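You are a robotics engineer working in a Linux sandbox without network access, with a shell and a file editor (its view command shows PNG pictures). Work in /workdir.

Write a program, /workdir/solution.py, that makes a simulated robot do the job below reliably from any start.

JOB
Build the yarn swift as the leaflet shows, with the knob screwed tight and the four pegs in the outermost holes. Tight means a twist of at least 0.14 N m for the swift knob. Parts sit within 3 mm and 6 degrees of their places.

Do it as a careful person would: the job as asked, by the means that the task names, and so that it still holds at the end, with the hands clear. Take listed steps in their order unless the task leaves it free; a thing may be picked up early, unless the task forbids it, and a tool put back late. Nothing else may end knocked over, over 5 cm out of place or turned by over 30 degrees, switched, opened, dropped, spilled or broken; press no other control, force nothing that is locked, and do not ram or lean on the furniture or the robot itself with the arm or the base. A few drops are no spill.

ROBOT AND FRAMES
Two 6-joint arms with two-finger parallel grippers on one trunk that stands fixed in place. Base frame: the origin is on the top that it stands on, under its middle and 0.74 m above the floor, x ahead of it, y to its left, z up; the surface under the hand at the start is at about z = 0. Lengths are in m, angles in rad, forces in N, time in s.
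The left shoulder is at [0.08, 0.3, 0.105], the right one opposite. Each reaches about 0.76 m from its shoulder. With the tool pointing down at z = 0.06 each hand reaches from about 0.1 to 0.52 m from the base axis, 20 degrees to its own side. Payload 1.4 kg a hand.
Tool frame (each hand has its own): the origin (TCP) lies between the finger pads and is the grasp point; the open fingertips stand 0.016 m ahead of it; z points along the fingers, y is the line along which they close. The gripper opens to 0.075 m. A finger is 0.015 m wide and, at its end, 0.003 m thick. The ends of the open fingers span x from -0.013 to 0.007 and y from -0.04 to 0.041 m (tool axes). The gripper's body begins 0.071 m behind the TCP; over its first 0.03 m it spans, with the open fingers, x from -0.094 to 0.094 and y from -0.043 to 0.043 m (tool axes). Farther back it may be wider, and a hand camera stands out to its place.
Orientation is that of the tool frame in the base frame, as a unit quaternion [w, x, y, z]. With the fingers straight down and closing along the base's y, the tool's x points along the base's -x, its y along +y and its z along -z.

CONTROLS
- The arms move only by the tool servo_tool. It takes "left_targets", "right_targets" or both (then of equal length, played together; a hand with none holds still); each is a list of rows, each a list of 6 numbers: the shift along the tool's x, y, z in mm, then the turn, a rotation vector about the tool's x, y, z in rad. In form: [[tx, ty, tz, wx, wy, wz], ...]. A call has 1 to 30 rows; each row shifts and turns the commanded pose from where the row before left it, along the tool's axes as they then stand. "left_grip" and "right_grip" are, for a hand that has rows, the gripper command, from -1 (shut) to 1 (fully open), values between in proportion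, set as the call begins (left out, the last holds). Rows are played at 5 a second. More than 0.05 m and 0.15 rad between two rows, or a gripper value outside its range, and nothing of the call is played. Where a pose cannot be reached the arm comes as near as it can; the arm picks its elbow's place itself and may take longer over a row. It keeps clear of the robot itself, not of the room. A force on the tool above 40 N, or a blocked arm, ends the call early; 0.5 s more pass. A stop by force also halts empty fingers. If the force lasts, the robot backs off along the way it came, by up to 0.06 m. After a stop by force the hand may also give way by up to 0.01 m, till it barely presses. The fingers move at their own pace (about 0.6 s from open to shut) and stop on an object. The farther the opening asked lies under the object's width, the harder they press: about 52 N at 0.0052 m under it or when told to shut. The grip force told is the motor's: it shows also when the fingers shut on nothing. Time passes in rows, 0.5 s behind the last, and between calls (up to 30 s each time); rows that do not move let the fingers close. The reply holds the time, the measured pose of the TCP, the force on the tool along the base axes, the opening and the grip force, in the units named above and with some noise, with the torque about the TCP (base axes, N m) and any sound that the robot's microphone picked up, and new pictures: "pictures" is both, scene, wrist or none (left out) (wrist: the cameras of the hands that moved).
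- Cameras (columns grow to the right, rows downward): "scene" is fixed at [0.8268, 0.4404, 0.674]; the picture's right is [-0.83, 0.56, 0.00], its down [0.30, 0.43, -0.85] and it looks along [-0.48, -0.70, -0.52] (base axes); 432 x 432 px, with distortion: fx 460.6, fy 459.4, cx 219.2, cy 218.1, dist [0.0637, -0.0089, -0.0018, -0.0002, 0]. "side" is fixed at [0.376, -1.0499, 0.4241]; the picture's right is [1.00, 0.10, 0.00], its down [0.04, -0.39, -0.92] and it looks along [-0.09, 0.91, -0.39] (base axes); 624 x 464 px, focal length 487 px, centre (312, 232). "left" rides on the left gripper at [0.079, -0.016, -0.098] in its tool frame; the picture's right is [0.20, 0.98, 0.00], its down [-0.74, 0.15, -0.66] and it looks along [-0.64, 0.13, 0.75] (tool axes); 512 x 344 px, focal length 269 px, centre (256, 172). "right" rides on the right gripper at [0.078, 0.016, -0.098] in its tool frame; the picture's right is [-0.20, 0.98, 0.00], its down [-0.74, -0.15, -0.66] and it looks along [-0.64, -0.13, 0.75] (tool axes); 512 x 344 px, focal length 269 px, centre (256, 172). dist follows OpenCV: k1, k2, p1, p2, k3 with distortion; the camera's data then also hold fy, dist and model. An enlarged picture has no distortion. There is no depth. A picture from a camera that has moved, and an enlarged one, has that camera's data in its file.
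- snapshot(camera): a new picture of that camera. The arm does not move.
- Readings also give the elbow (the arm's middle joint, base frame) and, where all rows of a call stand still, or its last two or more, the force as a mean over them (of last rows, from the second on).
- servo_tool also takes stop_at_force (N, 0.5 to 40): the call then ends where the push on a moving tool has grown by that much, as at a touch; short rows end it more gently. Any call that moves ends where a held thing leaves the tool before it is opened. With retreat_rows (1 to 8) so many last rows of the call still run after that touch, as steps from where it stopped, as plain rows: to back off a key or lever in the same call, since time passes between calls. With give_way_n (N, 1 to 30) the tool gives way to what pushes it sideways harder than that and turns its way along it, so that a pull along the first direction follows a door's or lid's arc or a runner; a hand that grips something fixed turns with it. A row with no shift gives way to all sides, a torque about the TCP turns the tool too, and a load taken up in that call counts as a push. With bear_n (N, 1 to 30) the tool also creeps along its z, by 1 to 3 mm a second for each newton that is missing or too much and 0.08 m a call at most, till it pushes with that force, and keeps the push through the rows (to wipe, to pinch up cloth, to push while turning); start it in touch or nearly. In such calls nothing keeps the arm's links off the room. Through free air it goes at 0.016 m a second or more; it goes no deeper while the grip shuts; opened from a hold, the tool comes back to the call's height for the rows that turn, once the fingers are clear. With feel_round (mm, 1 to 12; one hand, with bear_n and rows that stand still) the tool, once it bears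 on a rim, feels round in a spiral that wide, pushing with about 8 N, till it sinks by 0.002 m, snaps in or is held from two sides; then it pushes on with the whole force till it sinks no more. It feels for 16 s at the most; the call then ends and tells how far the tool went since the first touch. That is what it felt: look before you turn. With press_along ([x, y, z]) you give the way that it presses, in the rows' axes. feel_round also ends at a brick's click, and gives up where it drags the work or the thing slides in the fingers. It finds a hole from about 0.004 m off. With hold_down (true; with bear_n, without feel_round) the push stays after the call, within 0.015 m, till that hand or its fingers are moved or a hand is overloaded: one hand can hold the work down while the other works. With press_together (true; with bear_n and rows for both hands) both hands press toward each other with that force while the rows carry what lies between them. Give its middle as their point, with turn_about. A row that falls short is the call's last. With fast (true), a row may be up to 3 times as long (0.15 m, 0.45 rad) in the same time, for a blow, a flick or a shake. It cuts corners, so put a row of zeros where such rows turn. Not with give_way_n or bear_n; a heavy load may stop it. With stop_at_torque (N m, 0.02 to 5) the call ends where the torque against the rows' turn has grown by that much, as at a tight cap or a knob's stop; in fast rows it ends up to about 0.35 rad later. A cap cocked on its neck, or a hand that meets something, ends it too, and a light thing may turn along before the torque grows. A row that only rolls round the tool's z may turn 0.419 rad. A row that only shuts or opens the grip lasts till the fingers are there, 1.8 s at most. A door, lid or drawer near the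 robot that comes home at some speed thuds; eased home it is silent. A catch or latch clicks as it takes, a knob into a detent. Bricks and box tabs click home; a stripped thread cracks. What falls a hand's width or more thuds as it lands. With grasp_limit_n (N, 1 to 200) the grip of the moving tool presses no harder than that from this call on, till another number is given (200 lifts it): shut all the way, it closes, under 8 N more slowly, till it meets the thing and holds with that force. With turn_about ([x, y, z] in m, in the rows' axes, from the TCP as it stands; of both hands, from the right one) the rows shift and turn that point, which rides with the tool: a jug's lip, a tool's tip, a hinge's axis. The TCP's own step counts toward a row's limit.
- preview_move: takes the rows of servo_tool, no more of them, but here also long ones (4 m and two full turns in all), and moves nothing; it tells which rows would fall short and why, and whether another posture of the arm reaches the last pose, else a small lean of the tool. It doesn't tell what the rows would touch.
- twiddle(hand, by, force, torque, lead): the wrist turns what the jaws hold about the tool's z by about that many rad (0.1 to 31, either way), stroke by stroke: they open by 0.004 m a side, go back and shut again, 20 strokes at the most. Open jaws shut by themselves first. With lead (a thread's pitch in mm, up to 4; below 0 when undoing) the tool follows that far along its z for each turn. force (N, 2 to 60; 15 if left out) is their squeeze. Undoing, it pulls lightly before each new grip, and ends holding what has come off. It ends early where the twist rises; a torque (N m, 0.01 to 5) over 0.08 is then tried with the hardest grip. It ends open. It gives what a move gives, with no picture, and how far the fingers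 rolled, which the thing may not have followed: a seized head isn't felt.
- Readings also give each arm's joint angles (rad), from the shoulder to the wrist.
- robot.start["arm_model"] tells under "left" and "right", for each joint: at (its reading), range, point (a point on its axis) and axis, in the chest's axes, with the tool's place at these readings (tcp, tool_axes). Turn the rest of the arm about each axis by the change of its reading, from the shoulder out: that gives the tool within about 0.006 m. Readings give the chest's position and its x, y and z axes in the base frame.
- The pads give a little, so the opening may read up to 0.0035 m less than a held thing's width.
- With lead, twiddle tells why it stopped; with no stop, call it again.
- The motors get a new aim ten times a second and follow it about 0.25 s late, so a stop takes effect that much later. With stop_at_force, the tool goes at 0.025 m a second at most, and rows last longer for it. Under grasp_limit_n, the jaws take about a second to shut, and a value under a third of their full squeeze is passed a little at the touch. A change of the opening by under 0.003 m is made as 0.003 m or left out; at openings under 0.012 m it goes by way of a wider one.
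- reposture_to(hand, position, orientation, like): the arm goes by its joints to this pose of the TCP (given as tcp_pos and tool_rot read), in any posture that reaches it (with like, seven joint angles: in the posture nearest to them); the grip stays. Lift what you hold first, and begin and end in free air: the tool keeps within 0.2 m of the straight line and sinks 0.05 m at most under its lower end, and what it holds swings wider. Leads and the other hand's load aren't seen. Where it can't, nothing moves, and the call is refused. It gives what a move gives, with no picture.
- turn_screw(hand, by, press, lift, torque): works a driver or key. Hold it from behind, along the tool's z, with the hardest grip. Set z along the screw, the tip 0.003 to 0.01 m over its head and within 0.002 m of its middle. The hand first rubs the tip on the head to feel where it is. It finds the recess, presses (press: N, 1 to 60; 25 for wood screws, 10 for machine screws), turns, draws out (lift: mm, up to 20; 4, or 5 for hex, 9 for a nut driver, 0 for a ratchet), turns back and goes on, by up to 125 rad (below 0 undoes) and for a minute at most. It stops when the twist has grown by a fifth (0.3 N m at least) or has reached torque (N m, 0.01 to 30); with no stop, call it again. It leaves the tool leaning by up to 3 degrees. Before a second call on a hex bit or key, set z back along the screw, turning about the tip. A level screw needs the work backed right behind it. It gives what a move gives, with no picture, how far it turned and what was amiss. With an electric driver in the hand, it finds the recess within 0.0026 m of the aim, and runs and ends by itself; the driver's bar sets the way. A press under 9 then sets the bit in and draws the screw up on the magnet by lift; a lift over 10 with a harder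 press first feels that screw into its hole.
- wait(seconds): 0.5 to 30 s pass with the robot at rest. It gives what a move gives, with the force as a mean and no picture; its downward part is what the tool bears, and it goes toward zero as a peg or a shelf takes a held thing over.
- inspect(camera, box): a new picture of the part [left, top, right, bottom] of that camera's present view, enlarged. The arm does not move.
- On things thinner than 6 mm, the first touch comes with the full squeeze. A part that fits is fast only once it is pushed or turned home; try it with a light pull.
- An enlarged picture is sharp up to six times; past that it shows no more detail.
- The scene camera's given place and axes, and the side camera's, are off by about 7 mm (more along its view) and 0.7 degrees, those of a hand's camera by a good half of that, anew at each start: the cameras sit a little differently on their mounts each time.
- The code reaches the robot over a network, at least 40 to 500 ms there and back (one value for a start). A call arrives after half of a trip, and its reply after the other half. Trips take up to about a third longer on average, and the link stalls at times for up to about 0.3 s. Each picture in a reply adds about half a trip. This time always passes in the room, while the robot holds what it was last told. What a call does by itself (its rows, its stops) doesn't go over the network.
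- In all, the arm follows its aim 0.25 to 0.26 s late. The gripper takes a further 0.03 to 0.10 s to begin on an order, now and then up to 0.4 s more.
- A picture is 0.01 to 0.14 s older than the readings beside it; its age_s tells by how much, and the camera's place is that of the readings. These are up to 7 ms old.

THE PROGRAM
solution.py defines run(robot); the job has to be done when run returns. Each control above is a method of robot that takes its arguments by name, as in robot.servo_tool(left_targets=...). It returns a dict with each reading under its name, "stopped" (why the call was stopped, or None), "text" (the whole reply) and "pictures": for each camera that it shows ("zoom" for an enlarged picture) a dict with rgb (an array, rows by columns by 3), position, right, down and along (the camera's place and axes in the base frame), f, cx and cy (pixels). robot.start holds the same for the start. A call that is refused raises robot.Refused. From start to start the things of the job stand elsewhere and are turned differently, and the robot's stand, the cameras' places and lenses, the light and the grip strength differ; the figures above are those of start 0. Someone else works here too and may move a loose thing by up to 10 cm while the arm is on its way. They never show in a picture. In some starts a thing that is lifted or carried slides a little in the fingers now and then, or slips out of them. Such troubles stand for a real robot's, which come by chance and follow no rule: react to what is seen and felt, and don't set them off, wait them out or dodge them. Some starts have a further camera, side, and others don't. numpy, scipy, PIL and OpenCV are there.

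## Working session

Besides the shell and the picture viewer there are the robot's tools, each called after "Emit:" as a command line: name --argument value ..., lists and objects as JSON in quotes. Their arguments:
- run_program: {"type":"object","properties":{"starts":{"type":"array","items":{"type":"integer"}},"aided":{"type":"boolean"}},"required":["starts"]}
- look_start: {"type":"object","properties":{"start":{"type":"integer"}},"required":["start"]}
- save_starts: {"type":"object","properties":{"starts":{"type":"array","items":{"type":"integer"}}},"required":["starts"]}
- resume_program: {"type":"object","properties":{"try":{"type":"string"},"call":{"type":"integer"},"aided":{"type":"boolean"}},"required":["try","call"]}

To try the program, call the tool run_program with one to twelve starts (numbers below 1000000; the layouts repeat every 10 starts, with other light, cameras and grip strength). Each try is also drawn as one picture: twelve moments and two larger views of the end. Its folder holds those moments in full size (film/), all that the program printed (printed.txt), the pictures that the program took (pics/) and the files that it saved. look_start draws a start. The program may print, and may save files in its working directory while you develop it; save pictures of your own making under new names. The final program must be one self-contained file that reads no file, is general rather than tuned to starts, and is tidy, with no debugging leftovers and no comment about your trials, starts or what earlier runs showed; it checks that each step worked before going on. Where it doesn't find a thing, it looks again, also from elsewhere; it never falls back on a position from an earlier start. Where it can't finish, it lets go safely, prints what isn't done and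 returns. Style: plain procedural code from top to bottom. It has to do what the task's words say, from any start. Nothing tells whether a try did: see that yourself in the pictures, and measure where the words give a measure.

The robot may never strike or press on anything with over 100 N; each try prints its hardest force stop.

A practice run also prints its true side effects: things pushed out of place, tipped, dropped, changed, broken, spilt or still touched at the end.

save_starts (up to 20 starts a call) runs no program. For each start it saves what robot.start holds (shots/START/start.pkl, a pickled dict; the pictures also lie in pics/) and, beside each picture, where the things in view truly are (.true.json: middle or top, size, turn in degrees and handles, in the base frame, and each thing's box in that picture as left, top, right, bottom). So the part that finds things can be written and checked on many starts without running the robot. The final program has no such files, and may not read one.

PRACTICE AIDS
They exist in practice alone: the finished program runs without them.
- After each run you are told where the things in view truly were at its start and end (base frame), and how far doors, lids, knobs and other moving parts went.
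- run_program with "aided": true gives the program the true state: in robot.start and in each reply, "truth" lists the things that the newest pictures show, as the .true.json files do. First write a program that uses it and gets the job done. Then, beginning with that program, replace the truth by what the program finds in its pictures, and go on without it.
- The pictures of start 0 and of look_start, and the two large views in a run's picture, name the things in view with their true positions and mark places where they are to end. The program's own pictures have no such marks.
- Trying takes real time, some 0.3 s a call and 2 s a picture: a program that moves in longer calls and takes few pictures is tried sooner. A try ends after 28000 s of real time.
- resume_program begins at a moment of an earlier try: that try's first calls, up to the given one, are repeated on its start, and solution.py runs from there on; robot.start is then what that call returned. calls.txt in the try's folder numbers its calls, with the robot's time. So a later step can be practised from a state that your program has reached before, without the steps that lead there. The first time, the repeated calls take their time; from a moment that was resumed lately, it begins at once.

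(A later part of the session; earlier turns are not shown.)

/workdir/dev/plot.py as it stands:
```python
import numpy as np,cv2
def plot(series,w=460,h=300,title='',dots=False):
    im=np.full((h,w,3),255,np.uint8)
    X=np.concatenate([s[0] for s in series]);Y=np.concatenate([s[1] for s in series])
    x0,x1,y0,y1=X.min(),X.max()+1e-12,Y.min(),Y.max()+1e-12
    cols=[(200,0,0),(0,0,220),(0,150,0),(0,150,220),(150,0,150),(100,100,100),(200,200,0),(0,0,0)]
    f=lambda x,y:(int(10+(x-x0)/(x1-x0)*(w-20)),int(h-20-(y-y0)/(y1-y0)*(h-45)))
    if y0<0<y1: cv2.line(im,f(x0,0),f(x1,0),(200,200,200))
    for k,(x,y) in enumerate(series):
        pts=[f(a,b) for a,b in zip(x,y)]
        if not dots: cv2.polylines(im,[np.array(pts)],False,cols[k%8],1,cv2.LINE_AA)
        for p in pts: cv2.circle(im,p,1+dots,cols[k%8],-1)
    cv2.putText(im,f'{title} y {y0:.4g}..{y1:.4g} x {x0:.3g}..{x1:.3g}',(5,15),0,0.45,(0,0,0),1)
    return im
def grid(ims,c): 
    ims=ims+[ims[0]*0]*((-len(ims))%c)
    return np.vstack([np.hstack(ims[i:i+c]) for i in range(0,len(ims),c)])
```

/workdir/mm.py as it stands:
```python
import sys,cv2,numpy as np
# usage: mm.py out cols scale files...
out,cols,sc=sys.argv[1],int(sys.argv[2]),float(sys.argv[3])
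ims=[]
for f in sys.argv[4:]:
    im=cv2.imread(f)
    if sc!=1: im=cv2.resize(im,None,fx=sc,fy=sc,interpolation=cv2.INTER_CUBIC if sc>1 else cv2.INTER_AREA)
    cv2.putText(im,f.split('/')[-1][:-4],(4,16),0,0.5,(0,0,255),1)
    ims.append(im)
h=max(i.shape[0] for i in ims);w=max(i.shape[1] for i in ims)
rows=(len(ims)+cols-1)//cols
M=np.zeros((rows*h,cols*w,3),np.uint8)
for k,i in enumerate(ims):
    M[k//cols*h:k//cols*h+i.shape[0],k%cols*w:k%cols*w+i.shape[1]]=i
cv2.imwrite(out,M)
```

Emit:
run_program --starts '[0,3,8,11,14,17]' --aided true

```text
start 0: the program ran to its end; ended at 148 s after 131 calls; force stops 0; side effects: none; picture: runs/006_start0/film.png
truly, at the start (base frame, m): swift foot middle [0.233, -0.35, 0.038], turned 90.0 degrees; cross foot middle [0.258, -0.59, 0.018], turned -180.0 degrees; nylon spacer middle [0.178, -0.515, 0.014], turned -90.0 degrees; swift arm middle [0.363, -0.335, 0.017], turned 90.0 degrees; swift arm middle [0.426, -0.335, 0.017], turned 90.0 degrees; yarn peg middle [0.388, -0.075, 0.056], turned -90.0 degrees; yarn peg middle [0.333, -0.075, 0.056], turned -90.0 degrees; yarn peg middle [0.278, -0.075, 0.056], turned -90.0 degrees; yarn peg middle [0.223, -0.075, 0.056], turned -90.0 degrees; swift knob middle [0.208, -0.175, 0.02], turned -90.0 degrees; swift parts board middle [0.288, -0.35, 0.013], turned 90.0 degrees
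truly, at the end (base frame, m): swift foot middle [0.233, -0.35, 0.038], turned 90.0 degrees; cross foot middle [0.258, -0.59, 0.018], turned -180.0 degrees; nylon spacer middle [0.178, -0.515, 0.014], turned -90.0 degrees; swift arm middle [0.363, -0.335, 0.017], turned 90.0 degrees; swift arm middle [0.426, -0.335, 0.017], turned 90.0 degrees; yarn peg middle [0.388, -0.075, 0.056], turned -90.0 degrees; yarn peg middle [0.333, -0.075, 0.056], turned -90.0 degrees; yarn peg middle [0.278, -0.075, 0.056], turned -90.0 degrees; yarn peg middle [0.223, -0.075, 0.056], turned -90.0 degrees; swift knob middle [0.208, -0.175, 0.02], turned -90.0 degrees; swift parts board middle [0.288, -0.35, 0.013], turned 90.0 degrees; yarn swift leaflet middle [-0.141, -0.308, 0.133], turned 95.0 degrees; red napkin middle [0.155, -0.774, 0.022], its own corners [[0.244, -0.859, 0.019], [0.245, -0.694, 0.004], [0.076, -0.693, 0.031], [0.08, -0.859, 0.039]], 42% lying open

start 3: the program ran to its end; ended at 156 s after 131 calls; force stops 0; side effects: none; picture: runs/006_start3/film.png
truly, at the start (base frame, m): swift foot middle [0.233, -0.35, 0.038], turned 90.0 degrees; cross foot middle [0.258, -0.59, 0.018], turned 180.0 degrees; nylon spacer middle [0.178, -0.515, 0.014], turned -90.0 degrees; swift arm middle [0.363, -0.335, 0.017], turned 90.0 degrees; swift arm middle [0.426, -0.335, 0.017], turned 90.0 degrees; yarn peg middle [0.388, -0.075, 0.056], turned -90.0 degrees; yarn peg middle [0.333, -0.075, 0.056], turned -90.0 degrees; yarn peg middle [0.278, -0.075, 0.056], turned -90.0 degrees; yarn peg middle [0.223, -0.075, 0.056], turned -90.0 degrees; swift knob middle [0.208, -0.175, 0.02], turned -90.0 degrees; swift parts board middle [0.288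, -0.35, 0.013], turned 90.0 degrees
truly, at the end (base frame, m): swift foot middle [0.233, -0.35, 0.038], turned 90.0 degrees; cross foot middle [0.258, -0.59, 0.018], turned 180.0 degrees; nylon spacer middle [0.178, -0.515, 0.014], turned -90.0 degrees; swift arm middle [0.363, -0.335, 0.017], turned 90.0 degrees; swift arm middle [0.426, -0.335, 0.017], turned 90.0 degrees; yarn peg middle [0.388, -0.075, 0.056], turned -90.0 degrees; yarn peg middle [0.333, -0.075, 0.056], turned -90.0 degrees; yarn peg middle [0.278, -0.075, 0.056], turned -90.0 degrees; yarn peg middle [0.223, -0.075, 0.056], turned -90.0 degrees; swift knob middle [0.208, -0.175, 0.02], turned -90.0 degrees; swift parts board middle [0.288, -0.35, 0.013], turned 90.0 degrees; yarn swift leaflet middle [-0.143, -0.297, 0.133], turned 96.0 degrees; red napkin middle [0.155, -0.774, 0.022], its own corners [[0.244, -0.859, 0.019], [0.245, -0.694, 0.004], [0.076, -0.693, 0.031], [0.08, -0.859, 0.039]], 42% lying open

start 8: the program ran to its end; ended at 183 s after 131 calls; force stops 0; side effects: none; picture: runs/006_start8/film.png
truly, at the start (base frame, m): swift foot middle [0.233, -0.3, 0.038], turned 90.0 degrees; cross foot middle [0.258, -0.54, 0.018], turned -180.0 degrees; nylon spacer middle [0.178, -0.465, 0.014], turned -90.0 degrees; swift arm middle [0.363, -0.285, 0.017], turned 90.0 degrees; swift arm middle [0.426, -0.285, 0.017], turned 90.0 degrees; yarn peg middle [0.388, -0.025, 0.056], turned -90.0 degrees; yarn peg middle [0.333, -0.025, 0.056], turned -90.0 degrees; yarn peg middle [0.278, -0.025, 0.056], turned -90.0 degrees; yarn peg middle [0.223, -0.025, 0.056], turned -90.0 degrees; swift knob middle [0.208, -0.125, 0.02], turned -90.0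 degrees; swift parts board middle [0.288, -0.3, 0.013], turned 90.0 degrees
truly, at the end (base frame, m): swift foot middle [0.233, -0.3, 0.038], turned 90.0 degrees; cross foot middle [0.258, -0.54, 0.018], turned -180.0 degrees; nylon spacer middle [0.178, -0.465, 0.014], turned -90.0 degrees; swift arm middle [0.363, -0.285, 0.017], turned 90.0 degrees; swift arm middle [0.426, -0.285, 0.017], turned 90.0 degrees; yarn peg middle [0.388, -0.025, 0.056], turned -90.0 degrees; yarn peg middle [0.333, -0.025, 0.056], turned -90.0 degrees; yarn peg middle [0.278, -0.025, 0.056], turned -90.0 degrees; yarn peg middle [0.223, -0.025, 0.056], turned -90.0 degrees; swift knob middle [0.208, -0.125, 0.02], turned -90.0 degrees; swift parts board middle [0.288, -0.3, 0.013], turned 90.0 degrees; yarn swift leaflet middle [-0.14, -0.32, 0.133], turned 96.0 degrees; red napkin middle [0.155, -0.724, 0.022], its own corners [[0.244, -0.809, 0.019], [0.245, -0.644, 0.004], [0.076, -0.643, 0.031], [0.08, -0.809, 0.039]], 42% lying open

start 11: the program ran to its end; ended at 134 s after 131 calls; force stops 0; side effects: none; picture: runs/006_start11/film.png
truly, at the start (base frame, m): swift foot middle [0.233, -0.35, 0.038], turned 90.0 degrees; cross foot middle [0.258, -0.59, 0.018], turned -180.0 degrees; nylon spacer middle [0.178, -0.515, 0.014], turned -90.0 degrees; swift arm middle [0.363, -0.335, 0.017], turned 90.0 degrees; swift arm middle [0.426, -0.335, 0.017], turned 90.0 degrees; yarn peg middle [0.388, -0.075, 0.056], turned -90.0 degrees; yarn peg middle [0.333, -0.075, 0.056], turned -90.0 degrees; yarn peg middle [0.278, -0.075, 0.056], turned -90.0 degrees; yarn peg middle [0.223, -0.075, 0.056], turned -90.0 degrees; swift knob middle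 [0.208, -0.175, 0.02], turned -90.0 degrees; swift parts board middle [0.288, -0.35, 0.013], turned 90.0 degrees
truly, at the end (base frame, m): swift foot middle [0.309, -0.305, 0.038], turned 88.0 degrees; cross foot middle [0.258, -0.59, 0.018], turned 180.0 degrees; nylon spacer middle [0.178, -0.515, 0.014], turned -90.0 degrees; swift arm middle [0.363, -0.335, 0.017], turned 90.0 degrees; swift arm middle [0.426, -0.335, 0.017], turned 90.0 degrees; yarn peg middle [0.388, -0.075, 0.056], turned -90.0 degrees; yarn peg middle [0.333, -0.075, 0.056], turned -90.0 degrees; yarn peg middle [0.278, -0.075, 0.056], turned -90.0 degrees; yarn peg middle [0.223, -0.075, 0.056], turned -90.0 degrees; swift knob middle [0.208, -0.175, 0.02], turned -90.0 degrees; swift parts board middle [0.288, -0.35, 0.013], turned 90.0 degrees; yarn swift leaflet middle [-0.14, -0.317, 0.133], turned 96.0 degrees; red napkin middle [0.155, -0.774, 0.022], its own corners [[0.244, -0.859, 0.019], [0.245, -0.694, 0.004], [0.076, -0.693, 0.031], [0.08, -0.859, 0.039]], 42% lying open

start 14: the program ran to its end; ended at 134 s after 131 calls; force stops 0; side effects: none; picture: runs/006_start14/film.png
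truly, at the start (base frame, m): swift foot middle [0.233, -0.3, 0.038], turned 90.0 degrees; cross foot middle [0.258, -0.54, 0.018], turned -180.0 degrees; nylon spacer middle [0.178, -0.465, 0.014], turned -90.0 degrees; swift arm middle [0.363, -0.285, 0.017], turned 90.0 degrees; swift arm middle [0.426, -0.285, 0.017], turned 90.0 degrees; yarn peg middle [0.388, -0.025, 0.056], turned -90.0 degrees; yarn peg middle [0.333, -0.025, 0.056], turned -90.0 degrees; yarn peg middle [0.278, -0.025, 0.056], turned -90.0 degrees; yarn peg middle [0.223, -0.025, 0.056], turned -90.0 degrees; swift knob middle [0.208, -0.125, 0.02], turned -90.0 degrees; swift parts board middle [0.288, -0.3, 0.013], turned 90.0 degrees; crate sign middle [0.179, 0.09, -0.203], turned 90.0 degrees; cross wall middle [0.211, -0.07, -0.217], turned 90.0 degrees
truly, at the end (base frame, m): swift foot middle [0.233, -0.3, 0.038], turned 90.0 degrees; cross foot middle [0.258, -0.54, 0.018], turned -180.0 degrees; nylon spacer middle [0.178, -0.465, 0.014], turned -90.0 degrees; swift arm middle [0.363, -0.285, 0.017], turned 90.0 degrees; swift arm middle [0.426, -0.285, 0.017], turned 90.0 degrees; yarn peg middle [0.388, -0.025, 0.056], turned -90.0 degrees; yarn peg middle [0.333, -0.025, 0.056], turned -90.0 degrees; yarn peg middle [0.278, -0.025, 0.056], turned -90.0 degrees; yarn peg middle [0.223, -0.025, 0.056], turned -90.0 degrees; swift knob middle [0.208, -0.125, 0.02], turned -90.0 degrees; swift parts board middle [0.288, -0.3, 0.013], turned 90.0 degrees; yarn swift leaflet middle [-0.139, -0.277, 0.133], turned 91.0 degrees; mast knob middle [0.168, -0.43, -0.244], turned -90.0 degrees; cross wall middle [0.211, -0.07, -0.217], turned 90.0 degrees; cross wall middle [0.179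, -0.07, -0.217], turned 90.0 degrees; crate sign middle [0.179, 0.09, -0.203], turned 90.0 degrees

start 17: the program ran to its end; ended at 145 s after 131 calls; force stops 0; side effects: none; picture: runs/006_start17/film.png
truly, at the start (base frame, m): swift foot middle [0.233, -0.3, 0.038], turned 90.0 degrees; cross foot middle [0.258, -0.54, 0.018], turned 180.0 degrees; nylon spacer middle [0.178, -0.465, 0.014], turned -90.0 degrees; swift arm middle [0.363, -0.285, 0.017], turned 90.0 degrees; swift arm middle [0.426, -0.285, 0.017], turned 90.0 degrees; yarn peg middle [0.388, -0.025, 0.056], turned -90.0 degrees; yarn peg middle [0.333, -0.025, 0.056], turned -90.0 degrees; yarn peg middle [0.278, -0.025, 0.056], turned -90.0 degrees; yarn peg middle [0.223, -0.025, 0.056], turned -90.0 degrees; swift knob middle [0.208, -0.125, 0.02], turned -90.0 degrees; swift parts board middle [0.288, -0.3, 0.013], turned 90.0 degrees
truly, at the end (base frame, m): swift foot middle [0.233, -0.3, 0.038], turned 90.0 degrees; cross foot middle [0.258, -0.54, 0.018], turned 180.0 degrees; nylon spacer middle [0.178, -0.465, 0.014], turned -90.0 degrees; swift arm middle [0.363, -0.285, 0.017], turned 90.0 degrees; swift arm middle [0.426, -0.285, 0.017], turned 90.0 degrees; yarn peg middle [0.388, -0.025, 0.056], turned -90.0 degrees; yarn peg middle [0.333, -0.025, 0.056], turned -90.0 degrees; yarn peg middle [0.278, -0.025, 0.056], turned -90.0 degrees; yarn peg middle [0.223, -0.025, 0.056], turned -90.0 degrees; swift knob middle [0.208, -0.125, 0.02], turned -90.0 degrees; swift parts board middle [0.288, -0.3, 0.013], turned 90.0 degrees; yarn swift leaflet middle [-0.137, -0.278, 0.133], turned 82.0 degrees; red napkin middle [0.155, -0.724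, 0.022], its own corners [[0.244, -0.809, 0.019], [0.245, -0.644, 0.004], [0.076, -0.643, 0.031], [0.08, -0.809, 0.039]], 42% lying open
```

```bash
cd /workdir; cat > dev/t1.py <<'E'
import pickle,glob,sys;sys.path.insert(0,'dev')
from plot import *
L=[pickle.load(open(f,'rb'))[2] for f in sorted(glob.glob('runs/006*/log.pkl'))]
ims=[]
for j in range(6):
    ims.append(plot([(np.arange(len(fr)),np.array([f[1][j]-f[2][j] for f in fr])) for fr in L],w=600,h=360,title=f'j{j} cmd-meas'))
cv2.imwrite('pics/a.png',grid(ims,3))
E
python3 dev/t1.py
```

```text
(no output)
```

View /workdir/pics/a.png

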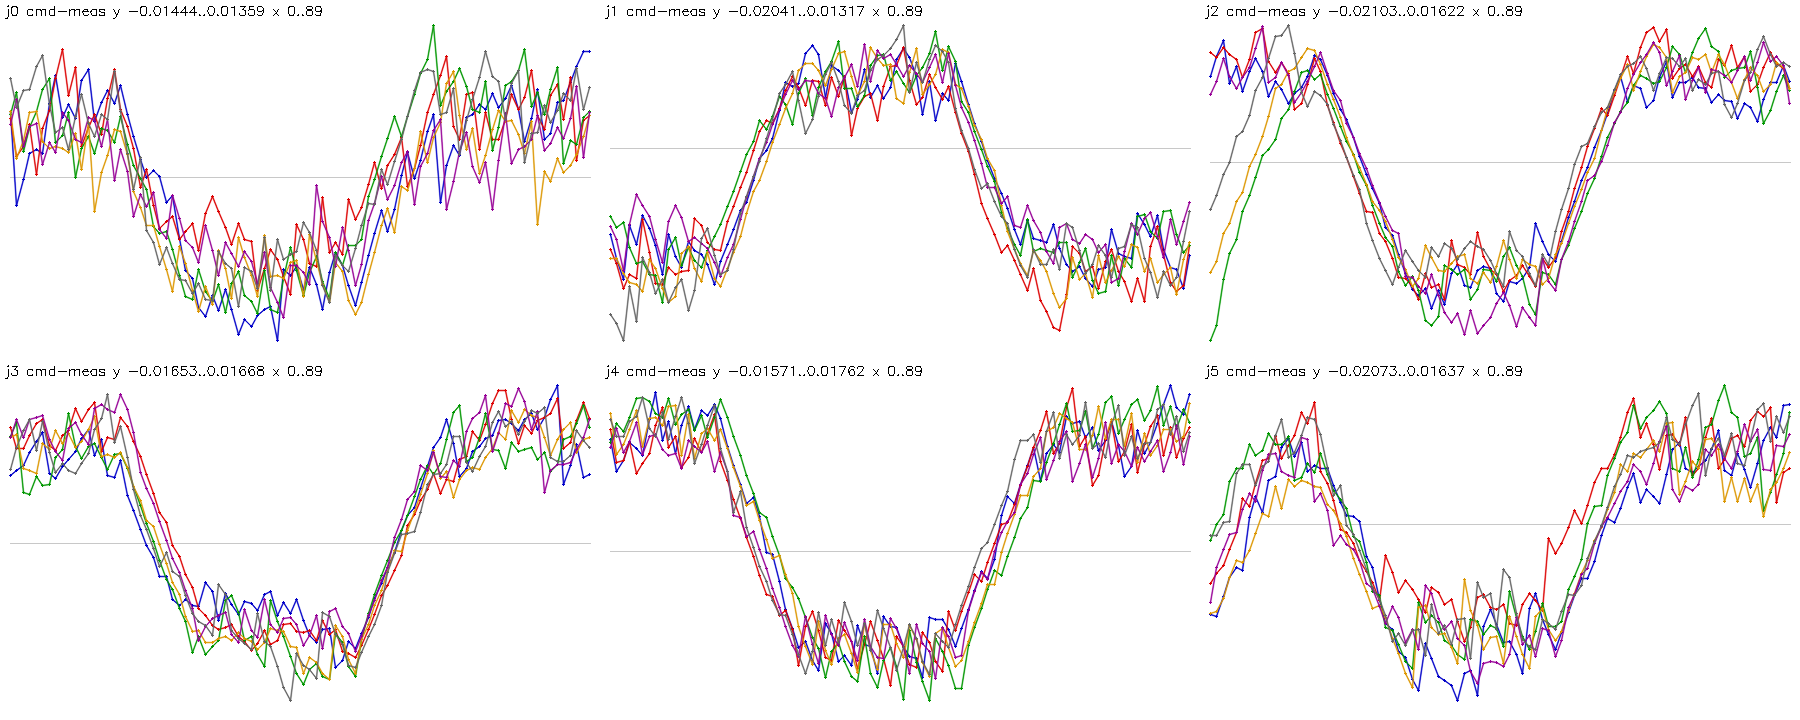

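```bash
cd /workdir; ls runs/006_start0/pics | grep -v json | tr '\n' ' '; python3 mm.py pics/b.png 3 1.2 $(ls runs/006_start0/pics/*zoom.png)
```

```text
000_left.png 000_right.png 000_scene.png 000_side.png 001_right.png 002_right.png 003_right.png 005_right.png 006_right.png 007_right.png 009_right.png 010_right.png 012_right.png 013_right.png 015_zoom.png 016_right.png 017_zoom.png 018_right.png 019_right.png 021_zoom.png 022_right.png 023_zoom.png 024_right.png 026_right.png 027_zoom.png 028_right.png 029_right.png 031_right.png 032_zoom.png 033_right.png 034_right.png 036_zoom.png 037_right.png 038_right.png 039_zoom.png 042_right.png 043_zoom.png 044_right.png 045_zoom.png 046_right.png 048_zoom.png 049_right.png 050_zoom.png 
```

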